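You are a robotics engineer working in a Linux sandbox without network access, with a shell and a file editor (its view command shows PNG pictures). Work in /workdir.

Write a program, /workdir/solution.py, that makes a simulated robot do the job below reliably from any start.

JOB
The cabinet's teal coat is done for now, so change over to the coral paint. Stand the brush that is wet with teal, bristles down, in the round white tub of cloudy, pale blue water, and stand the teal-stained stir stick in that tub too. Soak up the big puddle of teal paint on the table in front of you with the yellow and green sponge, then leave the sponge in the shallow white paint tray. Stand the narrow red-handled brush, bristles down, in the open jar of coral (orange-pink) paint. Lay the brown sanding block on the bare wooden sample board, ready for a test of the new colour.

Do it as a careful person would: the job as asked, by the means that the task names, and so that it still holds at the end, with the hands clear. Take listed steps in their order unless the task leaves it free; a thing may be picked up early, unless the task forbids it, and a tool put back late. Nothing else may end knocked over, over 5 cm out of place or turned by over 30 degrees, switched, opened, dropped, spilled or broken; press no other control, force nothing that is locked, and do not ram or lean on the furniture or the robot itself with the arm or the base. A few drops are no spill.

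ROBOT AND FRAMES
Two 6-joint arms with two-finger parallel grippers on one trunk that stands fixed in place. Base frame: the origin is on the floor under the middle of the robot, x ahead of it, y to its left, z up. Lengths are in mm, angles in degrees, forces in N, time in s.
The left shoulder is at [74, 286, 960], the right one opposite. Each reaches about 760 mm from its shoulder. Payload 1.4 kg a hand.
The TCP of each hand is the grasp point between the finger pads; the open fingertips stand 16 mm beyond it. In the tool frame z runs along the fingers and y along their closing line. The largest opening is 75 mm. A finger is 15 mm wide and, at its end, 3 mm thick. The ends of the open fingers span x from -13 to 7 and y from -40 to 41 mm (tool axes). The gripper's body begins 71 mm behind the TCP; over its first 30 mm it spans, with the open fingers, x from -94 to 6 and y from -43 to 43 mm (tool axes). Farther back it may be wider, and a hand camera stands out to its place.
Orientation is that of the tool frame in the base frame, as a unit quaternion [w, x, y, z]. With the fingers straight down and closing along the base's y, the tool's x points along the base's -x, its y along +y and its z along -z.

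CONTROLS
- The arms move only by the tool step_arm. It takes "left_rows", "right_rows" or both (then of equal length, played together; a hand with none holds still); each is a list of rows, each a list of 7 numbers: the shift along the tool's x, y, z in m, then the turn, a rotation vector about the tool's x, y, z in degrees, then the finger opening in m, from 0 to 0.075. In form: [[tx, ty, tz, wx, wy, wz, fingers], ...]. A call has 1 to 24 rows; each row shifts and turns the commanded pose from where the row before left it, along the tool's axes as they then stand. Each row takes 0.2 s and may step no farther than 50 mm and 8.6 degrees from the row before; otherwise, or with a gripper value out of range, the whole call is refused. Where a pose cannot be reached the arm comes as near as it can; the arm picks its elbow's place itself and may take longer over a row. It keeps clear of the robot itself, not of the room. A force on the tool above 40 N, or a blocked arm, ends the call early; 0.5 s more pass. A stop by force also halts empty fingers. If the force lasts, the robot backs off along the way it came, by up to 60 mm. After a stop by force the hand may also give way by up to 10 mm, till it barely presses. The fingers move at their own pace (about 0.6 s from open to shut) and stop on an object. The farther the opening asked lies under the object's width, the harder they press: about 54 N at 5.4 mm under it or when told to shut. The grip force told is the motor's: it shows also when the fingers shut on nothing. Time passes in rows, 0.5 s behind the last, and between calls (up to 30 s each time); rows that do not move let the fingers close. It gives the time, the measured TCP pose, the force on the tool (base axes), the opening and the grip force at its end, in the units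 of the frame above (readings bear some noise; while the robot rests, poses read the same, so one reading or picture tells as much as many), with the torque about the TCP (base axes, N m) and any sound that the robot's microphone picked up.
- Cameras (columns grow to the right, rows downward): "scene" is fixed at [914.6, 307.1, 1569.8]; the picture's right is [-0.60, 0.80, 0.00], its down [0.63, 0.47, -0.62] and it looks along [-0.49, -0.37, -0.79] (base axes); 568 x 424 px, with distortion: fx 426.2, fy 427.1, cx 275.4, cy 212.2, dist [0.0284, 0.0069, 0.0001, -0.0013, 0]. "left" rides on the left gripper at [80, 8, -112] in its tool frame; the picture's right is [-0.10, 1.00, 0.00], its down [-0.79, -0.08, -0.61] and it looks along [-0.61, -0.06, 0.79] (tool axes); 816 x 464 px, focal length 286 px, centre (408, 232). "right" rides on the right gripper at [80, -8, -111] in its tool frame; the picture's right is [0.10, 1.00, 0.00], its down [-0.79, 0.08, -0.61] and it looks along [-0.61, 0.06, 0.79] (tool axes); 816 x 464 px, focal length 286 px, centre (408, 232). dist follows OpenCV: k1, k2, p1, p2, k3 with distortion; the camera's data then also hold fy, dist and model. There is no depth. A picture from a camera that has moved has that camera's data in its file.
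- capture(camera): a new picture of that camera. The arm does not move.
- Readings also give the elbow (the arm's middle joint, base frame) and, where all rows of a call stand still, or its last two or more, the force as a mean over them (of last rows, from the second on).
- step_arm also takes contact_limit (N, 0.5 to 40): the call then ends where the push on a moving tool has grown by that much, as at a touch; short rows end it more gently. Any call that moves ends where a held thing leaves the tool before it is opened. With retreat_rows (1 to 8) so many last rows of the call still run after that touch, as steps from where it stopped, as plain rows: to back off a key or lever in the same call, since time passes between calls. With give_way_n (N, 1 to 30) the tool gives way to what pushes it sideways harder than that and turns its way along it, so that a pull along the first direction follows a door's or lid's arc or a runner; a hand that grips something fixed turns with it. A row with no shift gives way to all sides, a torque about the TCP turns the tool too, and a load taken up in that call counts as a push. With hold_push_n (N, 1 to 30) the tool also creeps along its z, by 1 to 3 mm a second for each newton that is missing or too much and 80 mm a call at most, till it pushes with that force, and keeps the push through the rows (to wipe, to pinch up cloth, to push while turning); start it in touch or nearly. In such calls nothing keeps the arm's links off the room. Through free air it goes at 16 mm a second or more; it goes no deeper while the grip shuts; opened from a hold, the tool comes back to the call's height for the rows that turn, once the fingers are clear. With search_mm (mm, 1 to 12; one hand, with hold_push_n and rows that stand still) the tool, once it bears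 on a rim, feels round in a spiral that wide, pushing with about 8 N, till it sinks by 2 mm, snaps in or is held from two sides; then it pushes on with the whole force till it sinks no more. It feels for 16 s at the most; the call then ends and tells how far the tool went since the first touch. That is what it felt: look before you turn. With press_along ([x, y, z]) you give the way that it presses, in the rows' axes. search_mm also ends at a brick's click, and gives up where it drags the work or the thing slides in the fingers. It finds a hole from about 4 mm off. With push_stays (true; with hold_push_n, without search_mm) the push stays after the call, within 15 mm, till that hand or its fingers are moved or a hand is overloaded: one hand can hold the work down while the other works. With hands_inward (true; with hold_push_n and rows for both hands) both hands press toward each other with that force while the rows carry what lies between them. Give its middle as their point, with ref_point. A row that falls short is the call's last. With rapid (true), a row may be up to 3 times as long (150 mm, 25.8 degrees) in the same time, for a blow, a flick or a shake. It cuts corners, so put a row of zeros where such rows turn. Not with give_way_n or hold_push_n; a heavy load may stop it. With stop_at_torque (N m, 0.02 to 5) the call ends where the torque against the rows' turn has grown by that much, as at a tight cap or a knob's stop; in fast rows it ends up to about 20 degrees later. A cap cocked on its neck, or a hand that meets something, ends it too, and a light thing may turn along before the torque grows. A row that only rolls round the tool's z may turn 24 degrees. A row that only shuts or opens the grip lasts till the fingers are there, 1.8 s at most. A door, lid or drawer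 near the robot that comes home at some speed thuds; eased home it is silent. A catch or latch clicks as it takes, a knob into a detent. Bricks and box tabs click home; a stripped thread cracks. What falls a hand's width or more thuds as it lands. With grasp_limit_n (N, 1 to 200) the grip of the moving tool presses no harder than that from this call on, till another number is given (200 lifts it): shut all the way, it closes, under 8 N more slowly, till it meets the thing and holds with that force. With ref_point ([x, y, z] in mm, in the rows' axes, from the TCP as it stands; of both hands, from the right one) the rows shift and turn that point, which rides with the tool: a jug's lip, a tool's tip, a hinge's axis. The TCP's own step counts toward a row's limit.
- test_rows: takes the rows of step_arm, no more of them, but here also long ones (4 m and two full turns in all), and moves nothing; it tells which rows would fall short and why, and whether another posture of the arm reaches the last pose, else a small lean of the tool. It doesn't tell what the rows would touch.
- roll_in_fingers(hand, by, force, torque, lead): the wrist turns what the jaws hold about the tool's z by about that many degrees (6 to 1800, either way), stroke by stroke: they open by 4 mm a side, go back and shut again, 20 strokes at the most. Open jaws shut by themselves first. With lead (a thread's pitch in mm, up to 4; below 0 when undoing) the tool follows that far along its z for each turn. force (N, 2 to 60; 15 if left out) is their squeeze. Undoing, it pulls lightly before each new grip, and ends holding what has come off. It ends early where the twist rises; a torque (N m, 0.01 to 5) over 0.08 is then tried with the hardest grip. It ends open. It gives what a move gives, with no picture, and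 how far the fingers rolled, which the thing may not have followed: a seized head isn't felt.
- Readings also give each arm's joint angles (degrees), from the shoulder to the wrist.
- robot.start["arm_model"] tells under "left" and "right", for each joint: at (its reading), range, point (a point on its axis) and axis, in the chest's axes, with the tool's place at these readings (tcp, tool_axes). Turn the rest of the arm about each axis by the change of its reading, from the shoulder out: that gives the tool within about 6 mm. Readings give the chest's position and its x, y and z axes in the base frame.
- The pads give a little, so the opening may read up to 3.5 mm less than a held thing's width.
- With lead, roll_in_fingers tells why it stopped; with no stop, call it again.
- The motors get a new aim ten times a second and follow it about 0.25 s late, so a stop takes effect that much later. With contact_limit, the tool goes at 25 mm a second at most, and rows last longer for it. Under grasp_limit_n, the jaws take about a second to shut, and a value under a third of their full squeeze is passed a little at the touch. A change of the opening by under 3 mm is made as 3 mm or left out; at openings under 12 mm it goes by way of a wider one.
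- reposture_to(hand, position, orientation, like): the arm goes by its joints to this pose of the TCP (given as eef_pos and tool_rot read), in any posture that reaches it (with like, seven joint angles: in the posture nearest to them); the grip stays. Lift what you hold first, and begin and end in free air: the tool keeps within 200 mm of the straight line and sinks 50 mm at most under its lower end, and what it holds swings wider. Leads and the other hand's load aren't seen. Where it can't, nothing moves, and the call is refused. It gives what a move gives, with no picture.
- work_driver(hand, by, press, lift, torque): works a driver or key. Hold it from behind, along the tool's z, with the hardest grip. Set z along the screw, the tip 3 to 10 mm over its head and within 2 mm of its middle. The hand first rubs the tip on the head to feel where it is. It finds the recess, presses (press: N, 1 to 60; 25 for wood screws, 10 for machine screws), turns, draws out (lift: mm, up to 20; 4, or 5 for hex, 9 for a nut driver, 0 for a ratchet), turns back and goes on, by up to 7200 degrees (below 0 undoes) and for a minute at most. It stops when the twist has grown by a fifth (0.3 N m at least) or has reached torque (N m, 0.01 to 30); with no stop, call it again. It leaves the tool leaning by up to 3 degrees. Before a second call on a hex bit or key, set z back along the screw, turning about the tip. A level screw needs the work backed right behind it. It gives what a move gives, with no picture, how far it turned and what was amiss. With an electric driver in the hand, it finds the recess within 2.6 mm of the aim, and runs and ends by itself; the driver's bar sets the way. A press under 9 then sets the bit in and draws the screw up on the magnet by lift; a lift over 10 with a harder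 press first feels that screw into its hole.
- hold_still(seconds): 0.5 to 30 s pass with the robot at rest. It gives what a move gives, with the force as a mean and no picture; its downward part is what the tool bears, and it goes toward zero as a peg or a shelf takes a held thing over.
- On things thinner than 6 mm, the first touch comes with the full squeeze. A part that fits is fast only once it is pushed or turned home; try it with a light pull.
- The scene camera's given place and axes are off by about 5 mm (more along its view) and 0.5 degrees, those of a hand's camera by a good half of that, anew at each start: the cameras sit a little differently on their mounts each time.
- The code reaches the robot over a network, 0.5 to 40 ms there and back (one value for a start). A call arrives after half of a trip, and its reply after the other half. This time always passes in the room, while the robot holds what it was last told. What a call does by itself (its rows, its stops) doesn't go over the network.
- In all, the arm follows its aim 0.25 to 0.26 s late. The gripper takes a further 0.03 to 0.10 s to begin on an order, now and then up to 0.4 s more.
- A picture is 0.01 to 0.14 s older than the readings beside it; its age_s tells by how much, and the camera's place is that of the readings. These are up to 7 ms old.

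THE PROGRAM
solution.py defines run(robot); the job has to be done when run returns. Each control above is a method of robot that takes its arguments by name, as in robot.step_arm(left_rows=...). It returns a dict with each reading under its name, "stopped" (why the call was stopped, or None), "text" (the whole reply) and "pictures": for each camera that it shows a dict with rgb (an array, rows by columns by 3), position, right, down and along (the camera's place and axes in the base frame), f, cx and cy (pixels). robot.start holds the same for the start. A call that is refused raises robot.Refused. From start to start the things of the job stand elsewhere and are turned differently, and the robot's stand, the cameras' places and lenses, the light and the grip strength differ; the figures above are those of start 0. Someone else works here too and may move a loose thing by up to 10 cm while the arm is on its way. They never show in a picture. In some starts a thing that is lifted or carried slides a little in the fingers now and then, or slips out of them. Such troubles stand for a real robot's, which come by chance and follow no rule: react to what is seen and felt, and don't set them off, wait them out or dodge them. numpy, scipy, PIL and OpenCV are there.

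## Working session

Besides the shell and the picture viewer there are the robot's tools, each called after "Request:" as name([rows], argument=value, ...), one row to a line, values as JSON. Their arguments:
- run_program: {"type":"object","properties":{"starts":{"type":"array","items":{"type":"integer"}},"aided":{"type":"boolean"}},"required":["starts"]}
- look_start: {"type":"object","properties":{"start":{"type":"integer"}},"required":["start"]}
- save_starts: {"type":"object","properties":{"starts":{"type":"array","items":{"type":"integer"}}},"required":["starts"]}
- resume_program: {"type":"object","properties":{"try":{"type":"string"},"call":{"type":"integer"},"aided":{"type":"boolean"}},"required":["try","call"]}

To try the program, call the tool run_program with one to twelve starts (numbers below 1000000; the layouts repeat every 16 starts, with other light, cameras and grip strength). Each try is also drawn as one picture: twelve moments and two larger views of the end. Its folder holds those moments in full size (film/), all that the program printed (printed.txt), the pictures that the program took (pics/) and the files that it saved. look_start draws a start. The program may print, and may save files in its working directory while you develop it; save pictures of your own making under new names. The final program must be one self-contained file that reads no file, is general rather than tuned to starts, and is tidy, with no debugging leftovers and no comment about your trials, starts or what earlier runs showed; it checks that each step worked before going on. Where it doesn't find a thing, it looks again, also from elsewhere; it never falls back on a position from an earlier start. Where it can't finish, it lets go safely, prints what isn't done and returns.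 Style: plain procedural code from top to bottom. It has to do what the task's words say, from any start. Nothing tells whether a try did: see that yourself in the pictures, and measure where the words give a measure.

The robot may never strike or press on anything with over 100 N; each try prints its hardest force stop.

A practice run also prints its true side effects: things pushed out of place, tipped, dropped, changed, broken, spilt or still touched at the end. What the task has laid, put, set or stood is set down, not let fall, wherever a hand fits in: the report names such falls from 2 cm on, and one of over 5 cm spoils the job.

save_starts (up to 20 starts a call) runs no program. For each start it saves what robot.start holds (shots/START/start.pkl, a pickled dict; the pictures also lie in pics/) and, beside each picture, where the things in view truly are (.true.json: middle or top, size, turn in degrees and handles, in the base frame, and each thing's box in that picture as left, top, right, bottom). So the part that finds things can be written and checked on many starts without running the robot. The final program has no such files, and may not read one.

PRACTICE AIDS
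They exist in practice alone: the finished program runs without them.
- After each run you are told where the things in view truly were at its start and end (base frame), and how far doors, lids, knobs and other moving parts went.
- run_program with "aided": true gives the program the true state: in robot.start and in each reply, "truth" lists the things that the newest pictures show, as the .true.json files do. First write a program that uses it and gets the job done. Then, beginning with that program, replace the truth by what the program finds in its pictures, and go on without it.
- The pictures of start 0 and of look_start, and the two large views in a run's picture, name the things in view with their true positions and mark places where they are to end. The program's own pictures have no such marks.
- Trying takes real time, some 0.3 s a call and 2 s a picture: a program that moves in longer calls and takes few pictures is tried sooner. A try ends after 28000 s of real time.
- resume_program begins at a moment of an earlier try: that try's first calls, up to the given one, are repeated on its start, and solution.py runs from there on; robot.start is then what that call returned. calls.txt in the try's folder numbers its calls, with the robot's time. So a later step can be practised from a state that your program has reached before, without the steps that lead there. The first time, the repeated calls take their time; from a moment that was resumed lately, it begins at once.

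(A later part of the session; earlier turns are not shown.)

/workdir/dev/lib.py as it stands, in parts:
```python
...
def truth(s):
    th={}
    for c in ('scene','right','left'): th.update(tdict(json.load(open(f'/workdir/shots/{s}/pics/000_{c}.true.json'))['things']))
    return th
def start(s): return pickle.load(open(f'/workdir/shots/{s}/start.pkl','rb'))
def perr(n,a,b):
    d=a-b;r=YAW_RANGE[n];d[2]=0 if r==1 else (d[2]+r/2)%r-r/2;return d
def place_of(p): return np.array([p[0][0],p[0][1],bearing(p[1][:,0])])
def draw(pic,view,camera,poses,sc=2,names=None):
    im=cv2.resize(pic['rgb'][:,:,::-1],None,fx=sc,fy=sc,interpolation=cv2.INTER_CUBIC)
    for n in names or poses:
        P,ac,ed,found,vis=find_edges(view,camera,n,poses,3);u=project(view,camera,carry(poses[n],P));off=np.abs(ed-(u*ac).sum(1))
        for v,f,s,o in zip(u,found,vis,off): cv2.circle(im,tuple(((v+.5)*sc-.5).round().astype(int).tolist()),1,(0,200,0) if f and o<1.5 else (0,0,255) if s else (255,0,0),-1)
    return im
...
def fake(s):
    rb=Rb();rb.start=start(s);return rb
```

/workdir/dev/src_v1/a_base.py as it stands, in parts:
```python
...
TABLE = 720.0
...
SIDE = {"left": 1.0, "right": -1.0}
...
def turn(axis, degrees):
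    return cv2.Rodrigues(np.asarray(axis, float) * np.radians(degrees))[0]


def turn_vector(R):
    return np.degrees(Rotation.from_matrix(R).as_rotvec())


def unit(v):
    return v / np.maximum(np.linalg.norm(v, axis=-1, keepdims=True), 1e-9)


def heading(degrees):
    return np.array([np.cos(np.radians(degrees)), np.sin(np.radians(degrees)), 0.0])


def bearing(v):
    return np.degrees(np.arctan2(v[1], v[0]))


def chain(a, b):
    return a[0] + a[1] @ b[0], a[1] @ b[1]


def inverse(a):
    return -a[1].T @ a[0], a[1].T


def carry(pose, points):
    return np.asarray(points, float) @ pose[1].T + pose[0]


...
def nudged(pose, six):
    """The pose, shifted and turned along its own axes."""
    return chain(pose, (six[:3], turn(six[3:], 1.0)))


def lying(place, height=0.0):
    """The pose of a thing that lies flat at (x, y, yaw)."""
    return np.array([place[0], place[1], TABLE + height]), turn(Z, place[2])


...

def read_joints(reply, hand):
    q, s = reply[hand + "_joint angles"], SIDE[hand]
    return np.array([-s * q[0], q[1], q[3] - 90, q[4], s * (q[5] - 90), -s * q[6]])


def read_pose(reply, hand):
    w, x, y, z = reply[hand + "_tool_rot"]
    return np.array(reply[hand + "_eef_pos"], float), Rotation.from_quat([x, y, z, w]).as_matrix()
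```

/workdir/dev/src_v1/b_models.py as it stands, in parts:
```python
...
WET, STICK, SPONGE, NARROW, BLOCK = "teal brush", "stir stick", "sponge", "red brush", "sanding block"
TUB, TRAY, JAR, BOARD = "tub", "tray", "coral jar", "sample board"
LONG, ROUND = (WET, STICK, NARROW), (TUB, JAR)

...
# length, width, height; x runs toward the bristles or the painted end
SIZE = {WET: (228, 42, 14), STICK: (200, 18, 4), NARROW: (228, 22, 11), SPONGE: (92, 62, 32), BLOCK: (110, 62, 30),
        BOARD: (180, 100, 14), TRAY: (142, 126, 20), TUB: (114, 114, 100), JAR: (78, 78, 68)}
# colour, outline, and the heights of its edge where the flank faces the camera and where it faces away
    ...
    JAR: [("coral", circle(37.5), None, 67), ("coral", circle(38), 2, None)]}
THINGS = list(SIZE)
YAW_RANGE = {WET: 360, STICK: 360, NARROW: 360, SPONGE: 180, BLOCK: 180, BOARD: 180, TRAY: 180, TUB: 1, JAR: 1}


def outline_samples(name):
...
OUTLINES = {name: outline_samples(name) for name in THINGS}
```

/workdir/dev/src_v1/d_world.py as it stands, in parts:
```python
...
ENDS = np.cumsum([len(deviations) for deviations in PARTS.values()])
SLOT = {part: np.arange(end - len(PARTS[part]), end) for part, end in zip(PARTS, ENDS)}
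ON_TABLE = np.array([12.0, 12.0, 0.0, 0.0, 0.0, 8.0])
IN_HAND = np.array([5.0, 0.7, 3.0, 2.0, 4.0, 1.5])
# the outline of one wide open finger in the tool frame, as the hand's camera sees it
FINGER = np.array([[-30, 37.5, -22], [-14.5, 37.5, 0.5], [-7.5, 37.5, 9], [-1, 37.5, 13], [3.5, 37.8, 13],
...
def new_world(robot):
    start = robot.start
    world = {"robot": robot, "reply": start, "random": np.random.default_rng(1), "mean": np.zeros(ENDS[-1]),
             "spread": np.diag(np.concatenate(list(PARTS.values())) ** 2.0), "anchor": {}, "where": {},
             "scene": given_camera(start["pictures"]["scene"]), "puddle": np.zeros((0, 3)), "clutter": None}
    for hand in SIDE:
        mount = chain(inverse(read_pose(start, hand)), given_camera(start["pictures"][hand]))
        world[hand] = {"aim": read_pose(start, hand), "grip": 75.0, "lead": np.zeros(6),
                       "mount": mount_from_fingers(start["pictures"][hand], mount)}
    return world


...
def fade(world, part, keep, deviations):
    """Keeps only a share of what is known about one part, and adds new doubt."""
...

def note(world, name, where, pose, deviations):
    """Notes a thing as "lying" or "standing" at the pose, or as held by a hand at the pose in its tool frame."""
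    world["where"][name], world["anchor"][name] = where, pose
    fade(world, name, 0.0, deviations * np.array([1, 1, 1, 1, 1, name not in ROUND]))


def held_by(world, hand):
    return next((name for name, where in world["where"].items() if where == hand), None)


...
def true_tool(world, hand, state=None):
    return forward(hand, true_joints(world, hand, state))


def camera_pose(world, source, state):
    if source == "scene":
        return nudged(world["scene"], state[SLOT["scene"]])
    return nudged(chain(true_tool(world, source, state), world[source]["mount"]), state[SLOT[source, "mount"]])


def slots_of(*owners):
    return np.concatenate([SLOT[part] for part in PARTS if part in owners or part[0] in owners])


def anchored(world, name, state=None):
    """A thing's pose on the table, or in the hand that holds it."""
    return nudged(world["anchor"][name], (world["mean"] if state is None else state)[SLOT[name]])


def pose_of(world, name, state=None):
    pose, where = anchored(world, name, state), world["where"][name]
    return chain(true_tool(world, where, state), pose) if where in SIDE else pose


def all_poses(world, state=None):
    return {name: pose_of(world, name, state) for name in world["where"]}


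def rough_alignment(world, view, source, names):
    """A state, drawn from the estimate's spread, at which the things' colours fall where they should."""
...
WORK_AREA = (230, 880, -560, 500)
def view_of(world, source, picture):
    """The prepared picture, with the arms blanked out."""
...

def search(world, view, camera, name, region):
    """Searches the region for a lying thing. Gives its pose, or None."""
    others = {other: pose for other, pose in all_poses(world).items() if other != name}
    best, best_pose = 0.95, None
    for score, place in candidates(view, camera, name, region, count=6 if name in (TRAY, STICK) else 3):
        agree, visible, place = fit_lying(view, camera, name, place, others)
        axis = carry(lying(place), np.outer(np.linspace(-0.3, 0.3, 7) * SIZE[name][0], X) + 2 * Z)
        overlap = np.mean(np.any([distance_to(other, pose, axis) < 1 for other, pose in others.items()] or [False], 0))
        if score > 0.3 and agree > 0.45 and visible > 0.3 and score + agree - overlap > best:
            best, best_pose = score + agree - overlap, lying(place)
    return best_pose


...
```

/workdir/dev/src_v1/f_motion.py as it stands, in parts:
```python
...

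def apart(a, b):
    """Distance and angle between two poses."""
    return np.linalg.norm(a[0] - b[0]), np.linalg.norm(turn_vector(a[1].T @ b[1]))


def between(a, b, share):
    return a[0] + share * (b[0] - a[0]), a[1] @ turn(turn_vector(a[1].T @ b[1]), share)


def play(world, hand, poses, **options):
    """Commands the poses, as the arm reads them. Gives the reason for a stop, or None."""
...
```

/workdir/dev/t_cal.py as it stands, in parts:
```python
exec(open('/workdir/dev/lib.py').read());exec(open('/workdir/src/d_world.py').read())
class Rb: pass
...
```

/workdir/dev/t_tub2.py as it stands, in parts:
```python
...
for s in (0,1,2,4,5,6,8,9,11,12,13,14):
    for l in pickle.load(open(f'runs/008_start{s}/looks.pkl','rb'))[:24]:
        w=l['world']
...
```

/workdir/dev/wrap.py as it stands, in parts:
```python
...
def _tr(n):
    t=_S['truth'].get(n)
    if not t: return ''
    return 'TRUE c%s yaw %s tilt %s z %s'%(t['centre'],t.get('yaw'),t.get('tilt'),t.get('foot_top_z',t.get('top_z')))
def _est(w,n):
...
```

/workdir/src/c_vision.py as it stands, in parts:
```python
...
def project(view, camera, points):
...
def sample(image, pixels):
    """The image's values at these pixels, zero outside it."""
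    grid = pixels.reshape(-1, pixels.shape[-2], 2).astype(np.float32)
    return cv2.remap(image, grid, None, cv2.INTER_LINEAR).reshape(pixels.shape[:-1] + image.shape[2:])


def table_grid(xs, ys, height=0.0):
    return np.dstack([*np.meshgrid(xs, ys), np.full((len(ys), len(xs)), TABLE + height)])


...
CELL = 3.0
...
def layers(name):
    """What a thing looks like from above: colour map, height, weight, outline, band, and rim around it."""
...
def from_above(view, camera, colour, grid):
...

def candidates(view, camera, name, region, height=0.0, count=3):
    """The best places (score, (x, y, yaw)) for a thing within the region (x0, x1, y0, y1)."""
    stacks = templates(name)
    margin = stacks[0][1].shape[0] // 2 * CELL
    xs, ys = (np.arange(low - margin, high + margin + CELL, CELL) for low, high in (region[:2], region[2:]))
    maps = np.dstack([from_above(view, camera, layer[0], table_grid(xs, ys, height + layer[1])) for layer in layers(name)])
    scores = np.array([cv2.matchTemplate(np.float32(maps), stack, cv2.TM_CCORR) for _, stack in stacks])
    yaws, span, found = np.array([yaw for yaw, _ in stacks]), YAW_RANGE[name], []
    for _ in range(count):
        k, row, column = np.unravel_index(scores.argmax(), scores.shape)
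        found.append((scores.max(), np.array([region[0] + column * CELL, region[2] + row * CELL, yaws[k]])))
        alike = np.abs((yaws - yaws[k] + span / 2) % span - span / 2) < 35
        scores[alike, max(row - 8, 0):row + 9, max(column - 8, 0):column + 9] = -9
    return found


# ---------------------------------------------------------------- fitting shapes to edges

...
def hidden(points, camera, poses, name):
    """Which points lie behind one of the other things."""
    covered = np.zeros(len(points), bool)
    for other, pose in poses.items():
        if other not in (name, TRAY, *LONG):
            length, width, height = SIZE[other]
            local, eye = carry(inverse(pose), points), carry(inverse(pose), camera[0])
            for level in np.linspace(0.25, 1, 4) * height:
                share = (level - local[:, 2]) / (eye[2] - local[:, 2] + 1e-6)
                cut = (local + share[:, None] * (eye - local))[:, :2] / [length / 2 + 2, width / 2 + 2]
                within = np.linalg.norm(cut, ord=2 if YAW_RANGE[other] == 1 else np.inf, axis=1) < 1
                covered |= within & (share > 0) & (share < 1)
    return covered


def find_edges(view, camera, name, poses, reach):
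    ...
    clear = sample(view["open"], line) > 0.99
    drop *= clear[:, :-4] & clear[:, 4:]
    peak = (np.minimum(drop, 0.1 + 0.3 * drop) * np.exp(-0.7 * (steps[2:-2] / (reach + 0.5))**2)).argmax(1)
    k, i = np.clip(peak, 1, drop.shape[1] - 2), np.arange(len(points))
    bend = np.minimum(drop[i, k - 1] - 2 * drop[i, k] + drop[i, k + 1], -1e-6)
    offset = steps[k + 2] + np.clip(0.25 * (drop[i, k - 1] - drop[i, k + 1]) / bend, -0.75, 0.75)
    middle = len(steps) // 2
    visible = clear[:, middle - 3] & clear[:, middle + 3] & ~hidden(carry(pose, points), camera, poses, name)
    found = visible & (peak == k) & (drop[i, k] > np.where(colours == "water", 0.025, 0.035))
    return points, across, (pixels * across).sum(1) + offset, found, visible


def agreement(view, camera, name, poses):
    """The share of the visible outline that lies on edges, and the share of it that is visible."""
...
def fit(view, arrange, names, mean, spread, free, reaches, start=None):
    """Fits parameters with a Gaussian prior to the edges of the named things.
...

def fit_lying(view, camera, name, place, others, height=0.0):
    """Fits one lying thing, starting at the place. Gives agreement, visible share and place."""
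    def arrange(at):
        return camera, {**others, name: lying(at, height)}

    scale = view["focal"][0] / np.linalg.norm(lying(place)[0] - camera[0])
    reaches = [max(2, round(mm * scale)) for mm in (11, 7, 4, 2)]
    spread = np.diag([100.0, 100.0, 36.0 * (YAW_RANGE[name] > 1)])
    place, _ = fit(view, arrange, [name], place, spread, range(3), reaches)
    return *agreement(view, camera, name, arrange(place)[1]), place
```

View /workdir/dev/v.png

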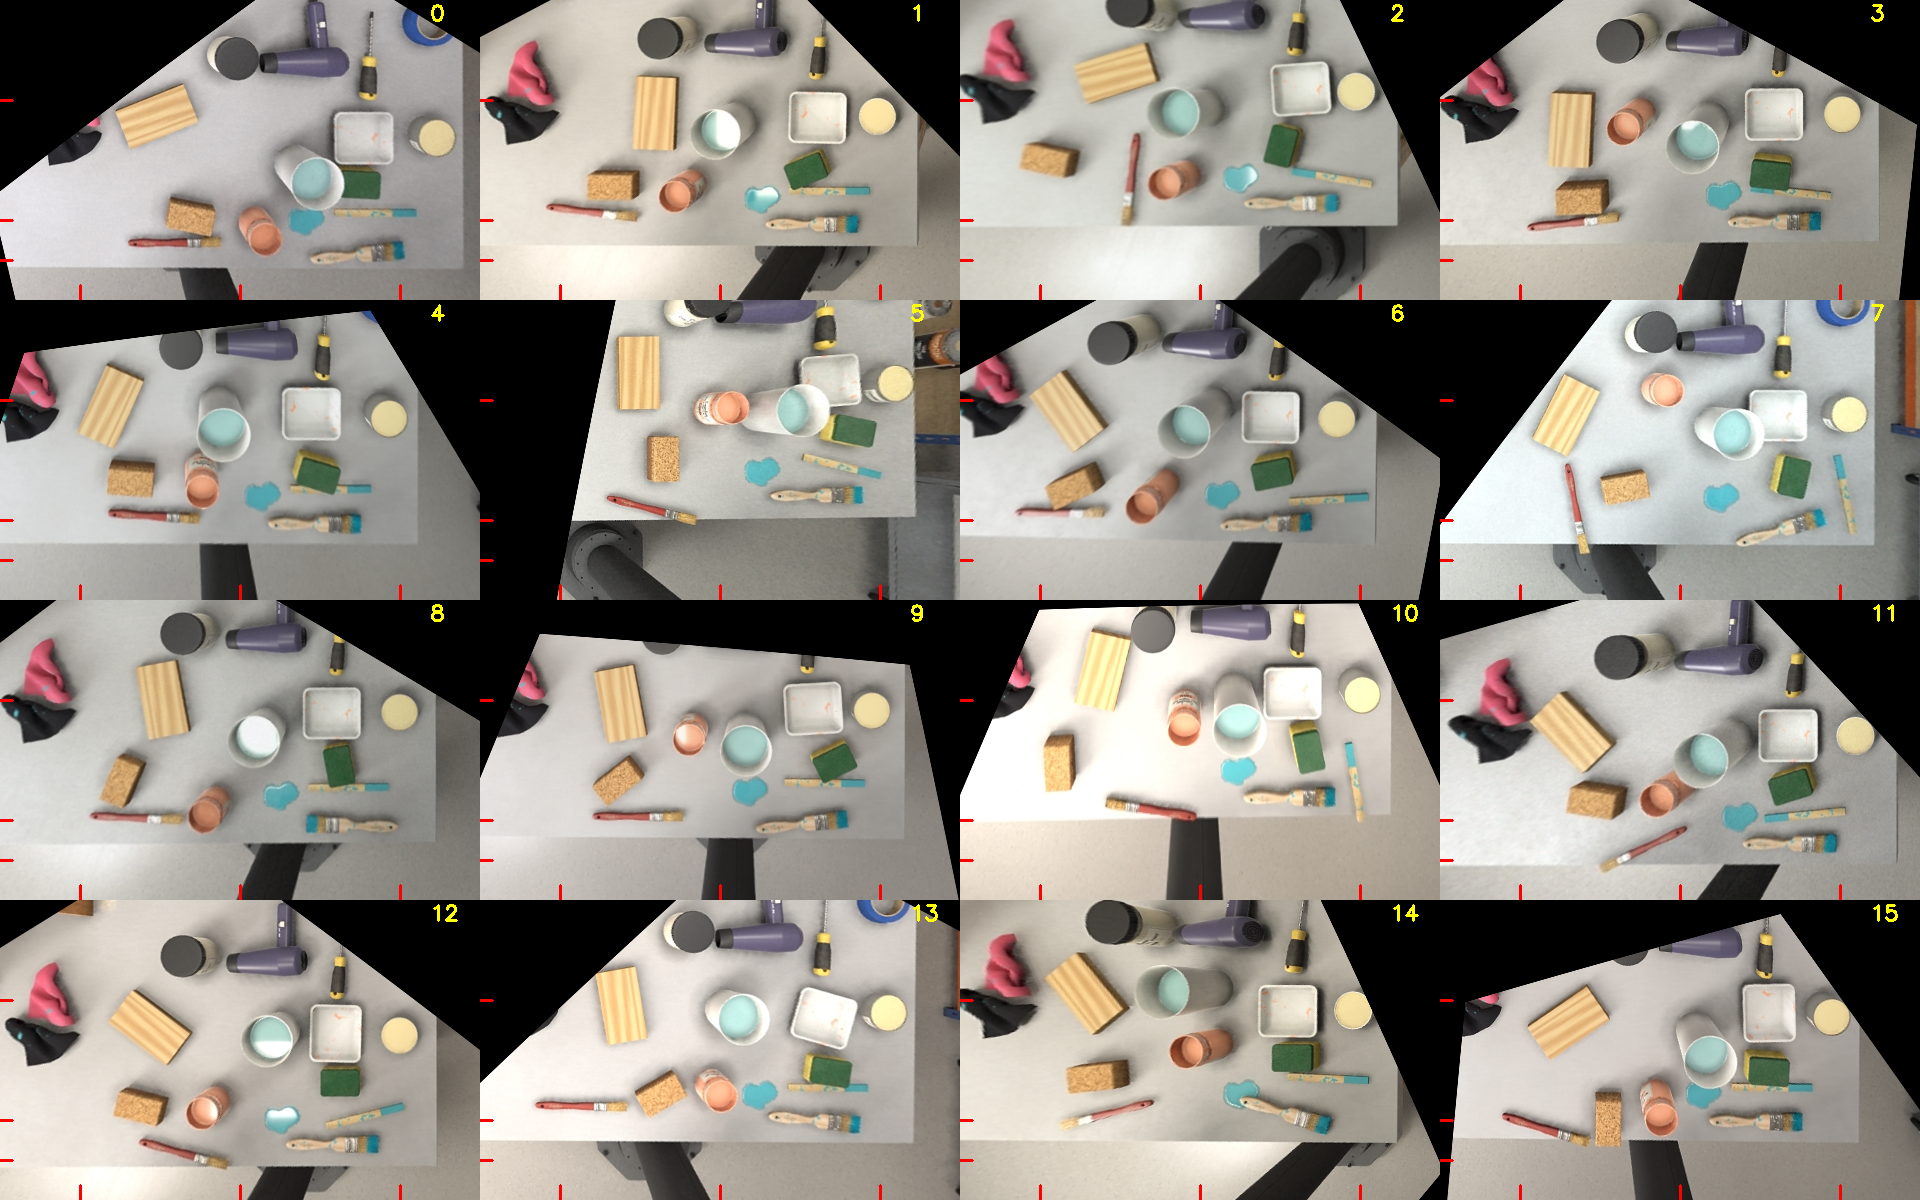

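```bash
cd /workdir; export OMP_NUM_THREADS=1; python - <<'E'
p='src/a_base.py';s=open(p).read()
s=s.replace('''    return np.array([np.cos(np.radians(degrees)), np.sin(np.radians(degrees)), 0.0])
''','''    angle = np.radians(degrees)
    return np.stack([np.cos(angle), np.sin(angle), 0 * angle], -1)
''')
s=s.replace('''def lying(place, height=0.0):''','''def apart(a, b):
    """Distance and angle between two poses."""
    return np.array([np.linalg.norm(a[0] - b[0]), np.linalg.norm(turn_vector(a[1].T @ b[1]))])


def between(a, b, share):
    return a[0] + share * (b[0] - a[0]), a[1] @ turn(turn_vector(a[1].T @ b[1]), share)


def lying(place, height=0.0):''')
i=s.index('def read_joints');j=s.index('def read_pose')
s=s[:i]+s[j:]
open(p,'w').write(s)

p='src/b_models.py';s=open(p).read()
s=s.replace('''LONG, ROUND =''','''TOP = "table"
LONG, ROUND =''')
s=s.replace('''THINGS = list(SIZE)
''','''THINGS = list(SIZE)
# inner radius at the floor and at the rim, and height of the floor
VESSEL = {TUB: (46.0, 54.0, 3.0), JAR: (34.0, 34.0, 4.0)}
''')
s+='''

def middle_of(name, pose):
    return carry(pose, SIZE[name][2] / 2 * Z)


def tip_of(name, pose):
    return carry(pose, [SIZE[name][0] / 2, 0, SIZE[name][2] / 2])


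def leaning(name, tip, angles):
    """The pose, or poses, of a long thing that stands on its tip; the angles are direction, lean and spin."""
    R = Rotation.from_euler("ZYX", np.add(angles, [0, 90, 0]), degrees=True).as_matrix()
    return tip - R @ [SIZE[name][0] / 2, 0, SIZE[name][2] / 2], R


def distance_to(name, pose, points):
    """How far the points are from a thing; tub, jar and tray count as their walls."""
    length, width, height = SIZE[name]
    local = (points - pose[0]) @ pose[1]
    if name in ROUND:
        aside = np.hypot(local[:, 0], local[:, 1]) - length / 2
    else:
        if name == WET:
            width = np.interp(local[:, 0], (-5, 14), (27, width))
        beyond = np.c_[np.abs(local[:, 0]) - length / 2, np.abs(local[:, 1]) - width / 2]
        aside = np.linalg.norm(np.maximum(beyond, 0), axis=1) + np.minimum(beyond.max(1), 0)
    if name in (*ROUND, TRAY):
        aside = np.abs(aside + 3) - 3
    over = np.abs(local[:, 2] - height / 2) - height / 2
    return np.hypot(np.maximum(aside, 0), np.maximum(over, 0)) + np.minimum(np.maximum(aside, over), 0)
'''
open(p,'w').write(s)

p='src/c_vision.py';s=open(p).read()
s=s.replace('''def candidates(view, camera, name, region, height=0.0, count=3):
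    """The best places (score, (x, y, yaw)) for a thing within the region (x0, x1, y0, y1)."""
''','''def lying_suspects(view, camera, name, region, height):
    """The best poses, as (score, pose), for a thing that lies flat within the region (x0, x1, y0, y1)."""
''')
s=s.replace('''    maps = np.dstack([from_above(view, camera, layer[0], table_grid(xs, ys, height + layer[1])) for layer in layers(name)])
''','''    maps = np.dstack([from_above(view, camera, colour, table_grid(xs, ys, height + level))
                      for colour, level, *_ in layers(name)])
''')
s=s.replace('''    for _ in range(count):
        k, row''','''    for _ in range(6 if name in (TRAY, STICK) else 3):
        k, row''')
s=s.replace('''        found.append((scores.max(), np.array([region[0] + column * CELL, region[2] + row * CELL, yaws[k]])))
''','''        found.append((scores.max(), lying([region[0] + column * CELL, region[2] + row * CELL, yaws[k]], height)))
''')
s=s.replace('''# ---------------------------------------------------------------- fitting shapes''','''def likeliest(view, camera, name, trials, above):
    """Those of the trial poses, as (score, pose), at which the thing's colours show best above that height."""
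    rows, colours = (a[::2] for a in OUTLINES[name])
    matches, counts = 0, 0
    for colour in sorted(set(colours)):
        edge, image = rows[colours == colour], cv2.GaussianBlur(view[colour], (0, 0), 1.2)
        inner, outer = (trials[0][:, None] + np.c_[edge[:, :2] + out * edge[:, 2:4], np.nanmax(edge[:, 4:], 1)]
                        @ trials[1].transpose(0, 2, 1) for out in (-min(SIZE[name][1] / 4, 6), 7))
        pixels = project(view, camera, inner)
        counted = (inner[..., 2] > above) & (sample(view["open"], pixels) > 0.5)
        contrast = sample(image, pixels) - 0.7 * sample(image, project(view, camera, outer))
        matches, counts = matches + (np.maximum(contrast, 0) * counted).sum(1), counts + counted.sum(1)
    scores, found = matches / (0.6 * counts + 0.2 * len(rows)), []
    ends = trials[0] - trials[1][:, :, 0] * SIZE[name][0] / 2
    for _ in range(4):
        k = scores.argmax()
        found.append((scores[k], (trials[0][k], trials[1][k])))
        scores[np.linalg.norm(ends - ends[k], axis=1) < 14] = 0
    return found


# ---------------------------------------------------------------- fitting shapes''')
s=s.replace('''        if other not in (name, TRAY, *LONG):
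            length, width, height = SIZE[other]
''','''        if other not in (name, TRAY) and (other not in LONG or pose[0][2] > TABLE + 20):
            length, width, height = np.minimum(SIZE[other], (300, 28 if other in LONG else 300, 300))
''')
s=s.replace('''    found = visible & (peak == k)''','''    if name == TUB and WET in poses and (np.abs(tip_of(WET, poses[WET]) - pose[0]) < (55, 55, 66)).all():
        visible &= colours != "water"
    found = visible & (peak == k)''')
i=s.index('def fit_lying')
s=s[:i]+'''def fit_alone(view, camera, name, pose, others, deviations):
    """Fits one thing, starting at the pose. Gives agreement, visible share and pose."""
    def arrange(six):
        return camera, {**others, name: nudged(pose, six)}

    scale = view["focal"][0] / np.linalg.norm(pose[0] - camera[0])
    reaches = [int(np.clip(round(mm * scale), 2, 24)) for mm in (11, 7, 4, 2)]
    six, _ = fit(view, arrange, [name], np.zeros(6), np.diag(deviations**2), np.flatnonzero(deviations), reaches)
    return *agreement(view, camera, name, arrange(six)[1]), nudged(pose, six)
'''
open(p,'w').write(s)

p='src/d_world.py';s=open(p).read()
s=s.replace('''ON_TABLE = np.array([12.0, 12.0, 0.0, 0.0, 0.0, 8.0])
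IN_HAND = np.array([5.0, 0.7, 3.0, 2.0, 4.0, 1.5])
''','''# how loosely a thing's pose is known at first, along its own axes
FLAT = np.array([12.0, 12.0, 0.0, 0.0, 0.0, 8.0])
STANDING = np.array([4.0, 6.0, 6.0, 20.0, 4.0, 4.0])
IN_HAND = np.array([5.0, 0.7, 3.0, 2.0, 4.0, 1.5])
''')
i=s.index('def note(');j=s.index('def held_by')
s=s[:i]+'''def looseness(name, where):
    return (IN_HAND if where in SIDE else STANDING if where in ROUND else FLAT) * [1, 1, 1, 1, 1, name not in ROUND]


def note(world, name, where, pose):
    """Notes a thing at this pose: on the table, in or on another thing, or in a hand."""
    world["where"][name] = where
    world["anchor"][name] = chain(inverse(true_tool(world, where)), pose) if where in SIDE else pose
    fade(world, name, 0.0, looseness(name, where))


def forget(world, name):
    world["where"].pop(name, None)


'''+s[j:]
s=s.replace('"puddle": np.zeros((0, 3)), "clutter": None}','"soaked": False}')
i=s.index('def search(')
s=s[:i]+'''def standing_trials(world, name, vessel, others):
    """Random poses of a long thing that stands in the vessel and leans on its rim."""
    floor_radius, rim_radius, floor = VESSEL[vessel]
    tip_side, rim_side, out, rise, spin = world["random"].random((5, 12000))
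    tips = floor_radius * np.sqrt(out)[:, None] * heading(360 * tip_side) + np.outer(floor + 30 * rise**3, Z)
    ways = unit((rim_radius - 6) * heading(360 * rim_side) + SIZE[vessel][2] * Z - tips)
    tips = tips + others[vessel][0]
    free = np.all([distance_to(other, pose, tips + 170 * ways) > 3 for other, pose in others.items()], 0)
    angles = np.c_[bearing(ways.T), np.degrees(np.arccos(ways[:, 2])), 180 * spin]
    return leaning(name, tips[free], angles[free])


def slid_trials(world, name, pose):
    """Random poses of a held thing that has slid or swung between the fingers."""
    along, down, swing = world["random"].normal(size=(3, 4000)) * [[14], [6], [16]]
    pivot = inverse(anchored(world, name))[0]
    R = Rotation.from_rotvec(np.outer(np.radians(swing), Y)).as_matrix()
    return carry(pose, pivot - R @ (pivot + np.outer(along, X) + np.outer(down, Z))), pose[1] @ R


def search(world, view, camera, poses, name):
    """Searches for a thing round its noted place, or all over the table if it has none. Gives its pose, or None."""
    where, others = world["where"].get(name), {other: pose for other, pose in poses.items() if other != name}
    if where is None:
        suspects = lying_suspects(view, camera, name, WORK_AREA, 0.0)
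    elif where in SIDE:
        suspects = likeliest(view, camera, name, slid_trials(world, name, poses[name]), TABLE)
    elif where in ROUND and where in others:
        trials = standing_trials(world, name, where, others)
        suspects = likeliest(view, camera, name, trials, TABLE + SIZE[where][2])
    else:
        region = np.repeat(poses[name][0][:2], 2) + [-135, 135, -135, 135]
        suspects = lying_suspects(view, camera, name, region, poses[name][0][2] - TABLE)
    best, best_pose = 0.95, None
    for score, pose in suspects:
        agree, visible, pose = fit_alone(view, camera, name, pose, others, 0.8 * looseness(name, where))
        axis = carry(pose, np.outer(np.linspace(-0.3, 0.3, 7) * SIZE[name][0], X) + 2 * Z)
        overlap = np.mean(np.any([distance_to(other, at, axis) < 1 for other, at in others.items()] or [False], 0))
        enough = visible > (0.15 if where in ROUND else 0.3)
        if score > 0.3 and agree > 0.45 and enough and score + agree - overlap > best:
            best, best_pose = score + agree - overlap, pose
    return best_pose


def look(world, source, wanted=(), picture=None):
    """Updates the estimate from one picture. Gives the names of the things that it shows at their noted places.

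    It searches for wanted things that it doesn't show there, and for others that plainly aren't there."""
    if picture is None:
        picture = world["robot"].capture(camera=source)["pictures"][source]
    view, where = view_of(world, source, picture), world["where"]

    def arrange(state):
        return camera_pose(world, source, state), all_poses(world, state)

    def fitted(names, start, reaches):
        free = [k for k in slots_of(source, *names, *set(SIDE) & {where[name] for name in names})
                if world["spread"][k, k]]
        return fit(view, arrange, names, world["mean"], world["spread"], free, reaches, start)

    def graded(state, least_agreement, least_visible):
        camera, poses = arrange(state)
        grades = world["grades"] = {name: agreement(view, camera, name, poses) for name in poses}
        return [name for name in poses if grades[name][0] >= least_agreement and grades[name][1] > least_visible]

    flat = [name for name in where if where[name] not in (*SIDE, *ROUND)]
    state = rough_alignment(world, view, source, flat) if flat else world["mean"].copy()
    names = graded(state, 0, 0.1)
    if names:
        state = fitted(names, state, (6, 4, 3, 2))[0]
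    fair, good, plain = graded(state, 0.45, 0.15), graded(state, 0.62, 0.15), graded(state, 0, 0.3)
    for name in THINGS:
        if (name in wanted or name in plain) and name not in (fair if name in flat else good):
            pose = search(world, view, *arrange(state), name)
            if pose is not None:
                if where.get(name) in SIDE:
                    pose = chain(true_tool(world, where[name]), chain(inverse(true_tool(world, where[name], state)), pose))
                note(world, name, where.get(name, TOP), pose)
                state[SLOT[name]] = 0
    names = graded(state, 0.35, 0.1)
    if names:
        world["mean"], world["spread"] = fitted(names, state, (3, 2))
    world["view"] = view
    return set(graded(world["mean"], 0.45, 0.15))
'''
open(p,'w').write(s)

p='src/b_models.py';s=open(p).read()
s=s.replace('''SIZE = {WET: (228, 42, 14), STICK: (200, 18, 4), NARROW: (228, 22, 11), SPONGE: (92, 62, 32), BLOCK: (110, 62, 30),
        BOARD: (180, 100, 14), TRAY: (142, 126, 20), TUB: (114, 114, 100), JAR: (78, 78, 68)}''','''SIZE = {WET: (228, 42, 14), SPONGE: (92, 62, 32), BLOCK: (110, 62, 30), BOARD: (180, 100, 14), NARROW: (228, 22, 11),
        TUB: (114, 114, 100), JAR: (78, 78, 68), TRAY: (142, 126, 20), STICK: (200, 18, 4)}''')
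open(p,'w').write(s)
E
python - <<'E'
p='/workdir/src/d_world.py';s=open(p).read()
s=s.replace('''def note(world, name, where, pose):
    """Notes a thing at this pose: on the table, in or on another thing, or in a hand."""
    world["where"][name] = where
    world["anchor"][name] = chain(inverse(true_tool(world, where)), pose) if where in SIDE else pose
''','''def note(world, name, where, pose):
    """Notes a thing at this pose: on the table, in or on another thing, or in a hand (in its tool frame)."""
    world["where"][name], world["anchor"][name] = where, pose
''')
s=s.replace('''pose = chain(true_tool(world, where[name]), chain(inverse(true_tool(world, where[name], state)), pose))''','''pose = chain(inverse(true_tool(world, where[name], state)), pose)''')
open(p,'w').write(s)
E
cat > dev/t_look.py <<'E'
exec(open('/workdir/dev/lib.py').read())
for s in range(int(sys.argv[1]),int(sys.argv[2])):
    rb=fake(s);T=truth(s);t0=time.time();w=new_world(rb)
    out=[]
    for src in ('scene','right','left'):
        seen=look(w,src,[n for n in THINGS if n not in w['where']],rb.start['pictures'][src])
        out.append(src[0]+':'+','.join(n[:3]+n[-1]+'%.2f/%.1f'%g for n,g in w['grades'].items() if g[1]>.3 and g[0]<.55))
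    e=np.array([perr(n,place_of(pose_of(w,n)),T[n]) if n in w['where'] else [99,99,99] for n in THINGS])
    print(s,'%.1fs'%(time.time()-t0),'mean',e.mean(0),'maxdev',np.abs(e-e.mean(0)).max(0),*out)
E
python dev/t_look.py 0 8 > /tmp/a1.txt 2>&1 & python dev/t_look.py 8 16 > /tmp/a2.txt 2>&1; wait; cat /tmp/a1.txt /tmp/a2.txt
```

```text
0 4.8s mean [-7.1 -4.6  0.1] maxdev [2.  3.1 0.2] s: r: l:
1 4.6s mean [-5.2  2.3 -0.4] maxdev [2.3 3.2 0.7] s: r: l:
2 4.4s mean [-4.1  8.2  0.1] maxdev [3.  5.2 0.4] s: r: l:
3 4.5s mean [2.  3.2 0.1] maxdev [1.8 3.1 0.5] s: r: l:
4 4.5s mean [-3.8  3.6  0.1] maxdev [1.6 2.9 0.5] s: r: l:
5 4.7s mean [7.5 3.5 0.2] maxdev [2.4 2.7 0.8] s: r:tubb0.12/1.0 l:
6 5.0s mean [-2.   2.7 -0.5] maxdev [5.  3.3 0.7] s: r: l:
7 4.8s mean [-2.   1.1  0. ] maxdev [1.1 2.9 0.4] s: r: l:
8 4.8s mean [-1.   6.8  0.3] maxdev [3.  3.2 0.5] s: r: l:
9 4.5s mean [ 2.6 -5.5 -0.3] maxdev [3.2 2.8 0.8] s: r: l:
10 4.4s mean [ 6.3  8.6 -0.1] maxdev [1.3 2.  0.5] s: r: l:
11 4.5s mean [0.7 7.  0.3] maxdev [2.6 4.1 0.5] s: r: l:
12 4.5s mean [-8.3  4.2  0.1] maxdev [1.2 2.7 0.5] s: r: l:
13 4.7s mean [ 0.2  5.6 -0. ] maxdev [1.5 2.3 0.7] s: r: l:
14 5.0s mean [-3.   3.2 -0.1] maxdev [2.9 3.2 0.6] s: r: l:
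15 4.8s mean [-0.6  1.2 -0.3] maxdev [2.4 2.3 0.3] s: r: l:
```

```bash
cd /workdir; export OMP_NUM_THREADS=1; cat > dev/t_stand.py <<'E'
exec(open('/workdir/dev/lib.py').read())
OLD=[WET,STICK,NARROW,SPONGE,BLOCK,BOARD,TRAY,TUB,JAR]
perm=np.arange(ENDS[-1])
for i,n in enumerate(OLD): perm[SLOT[n]]=6+6*i+np.arange(6)
def axis_true(t):
    if t.get('yaw') is None: return None
    return t
tiles=[]
for s in map(int,sys.argv[1:]):
    L=pickle.load(open(f'runs/008_start{s}/looks.pkl','rb'));prev=set();k=0
    for l in L:
        w=l['world'];st={n for n,x in w['where'].items() if x=='standing'}
        new=st-prev;prev=st
        if not new: continue
        w['mean']=w['mean'][perm];w['spread']=w['spread'][np.ix_(perm,perm)]
        for n,x in w['where'].items():
            if x=='lying': w['where'][n]=TOP
            if x=='standing': w['where'][n]=JAR if n==NARROW else TUB
        t0=time.time();seen=look(w,l['src'],list(st),l['pic'])
        for n in sorted(st):
            p=pose_of(w,n);t=l['truth'][n];v=w['where'][n];sh=np.r_[np.array(l['truth'][v]['centre'][:2])-pose_of(w,v)[0][:2],0]
            print(s,l['n'],l['src'],n[:4],'NEW' if n in new else '   ',n in seen,'%.2f/%.1f'%w['grades'][n],'err',middle_of(n,p)+sh-t['centre'],'yaw %d/%s'%(bearing(p[1][:,0]),t['yaw']),'lean %d'%np.degrees(np.arccos(-p[1][2,0])),t['tilt'],t['foot_top_z'],v,'%.2f'%w['grades'][v][0],'%.1fs'%(time.time()-t0))
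        cam=camera_pose(w,l['src'],w['mean']);im=draw(l['pic'],w['view'],cam,all_poses(w),3,list(st));u=(project(w['view'],cam,pose_of(w,TUB)[0]+90*Z+50*Y)*3).astype(int)
    im=cv2.copyMakeBorder(im,300,300,300,300,0);t=im[u[1]+300-220:u[1]+300+220,u[0]+300-260:u[0]+300+260].copy();cv2.putText(t,str(s),(4,20),0,.7,(0,255,255),2);cv2.imwrite(f'dev/v{s}.png',t)
E
python dev/t_stand.py 0 1 2 4 5 6 > /tmp/a1.txt 2>&1 & python dev/t_stand.py 8 9 11 12 13 14 > /tmp/a2.txt 2>&1; wait; cat /tmp/a1.txt /tmp/a2.txt | grep 'NEW\|Error\|File'; python - <<'E'
import cv2,numpy as np
t=[cv2.imread(f'/workdir/dev/v{s}.png') for s in (0,2,4,5,6,8,11,12,14)]
cv2.imwrite('/workdir/dev/v.png',np.vstack([np.hstack(t[i:i+3]) for i in (0,3,6)]))
E
```

```text
  File "/workdir/dev/t_stand.py", line 19, in <module>
  File "/workdir/src/d_world.py", line 242, in look
  File "/workdir/src/d_world.py", line 197, in search
  File "/workdir/src/d_world.py", line 171, in standing_trials
ValueError: not enough values to unpack (expected 3, got 2)
  File "/workdir/dev/t_stand.py", line 19, in <module>
  File "/workdir/src/d_world.py", line 242, in look
  File "/workdir/src/d_world.py", line 197, in search
  File "/workdir/src/d_world.py", line 171, in standing_trials
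ValueError: not enough values to unpack (expected 3, got 2)
```

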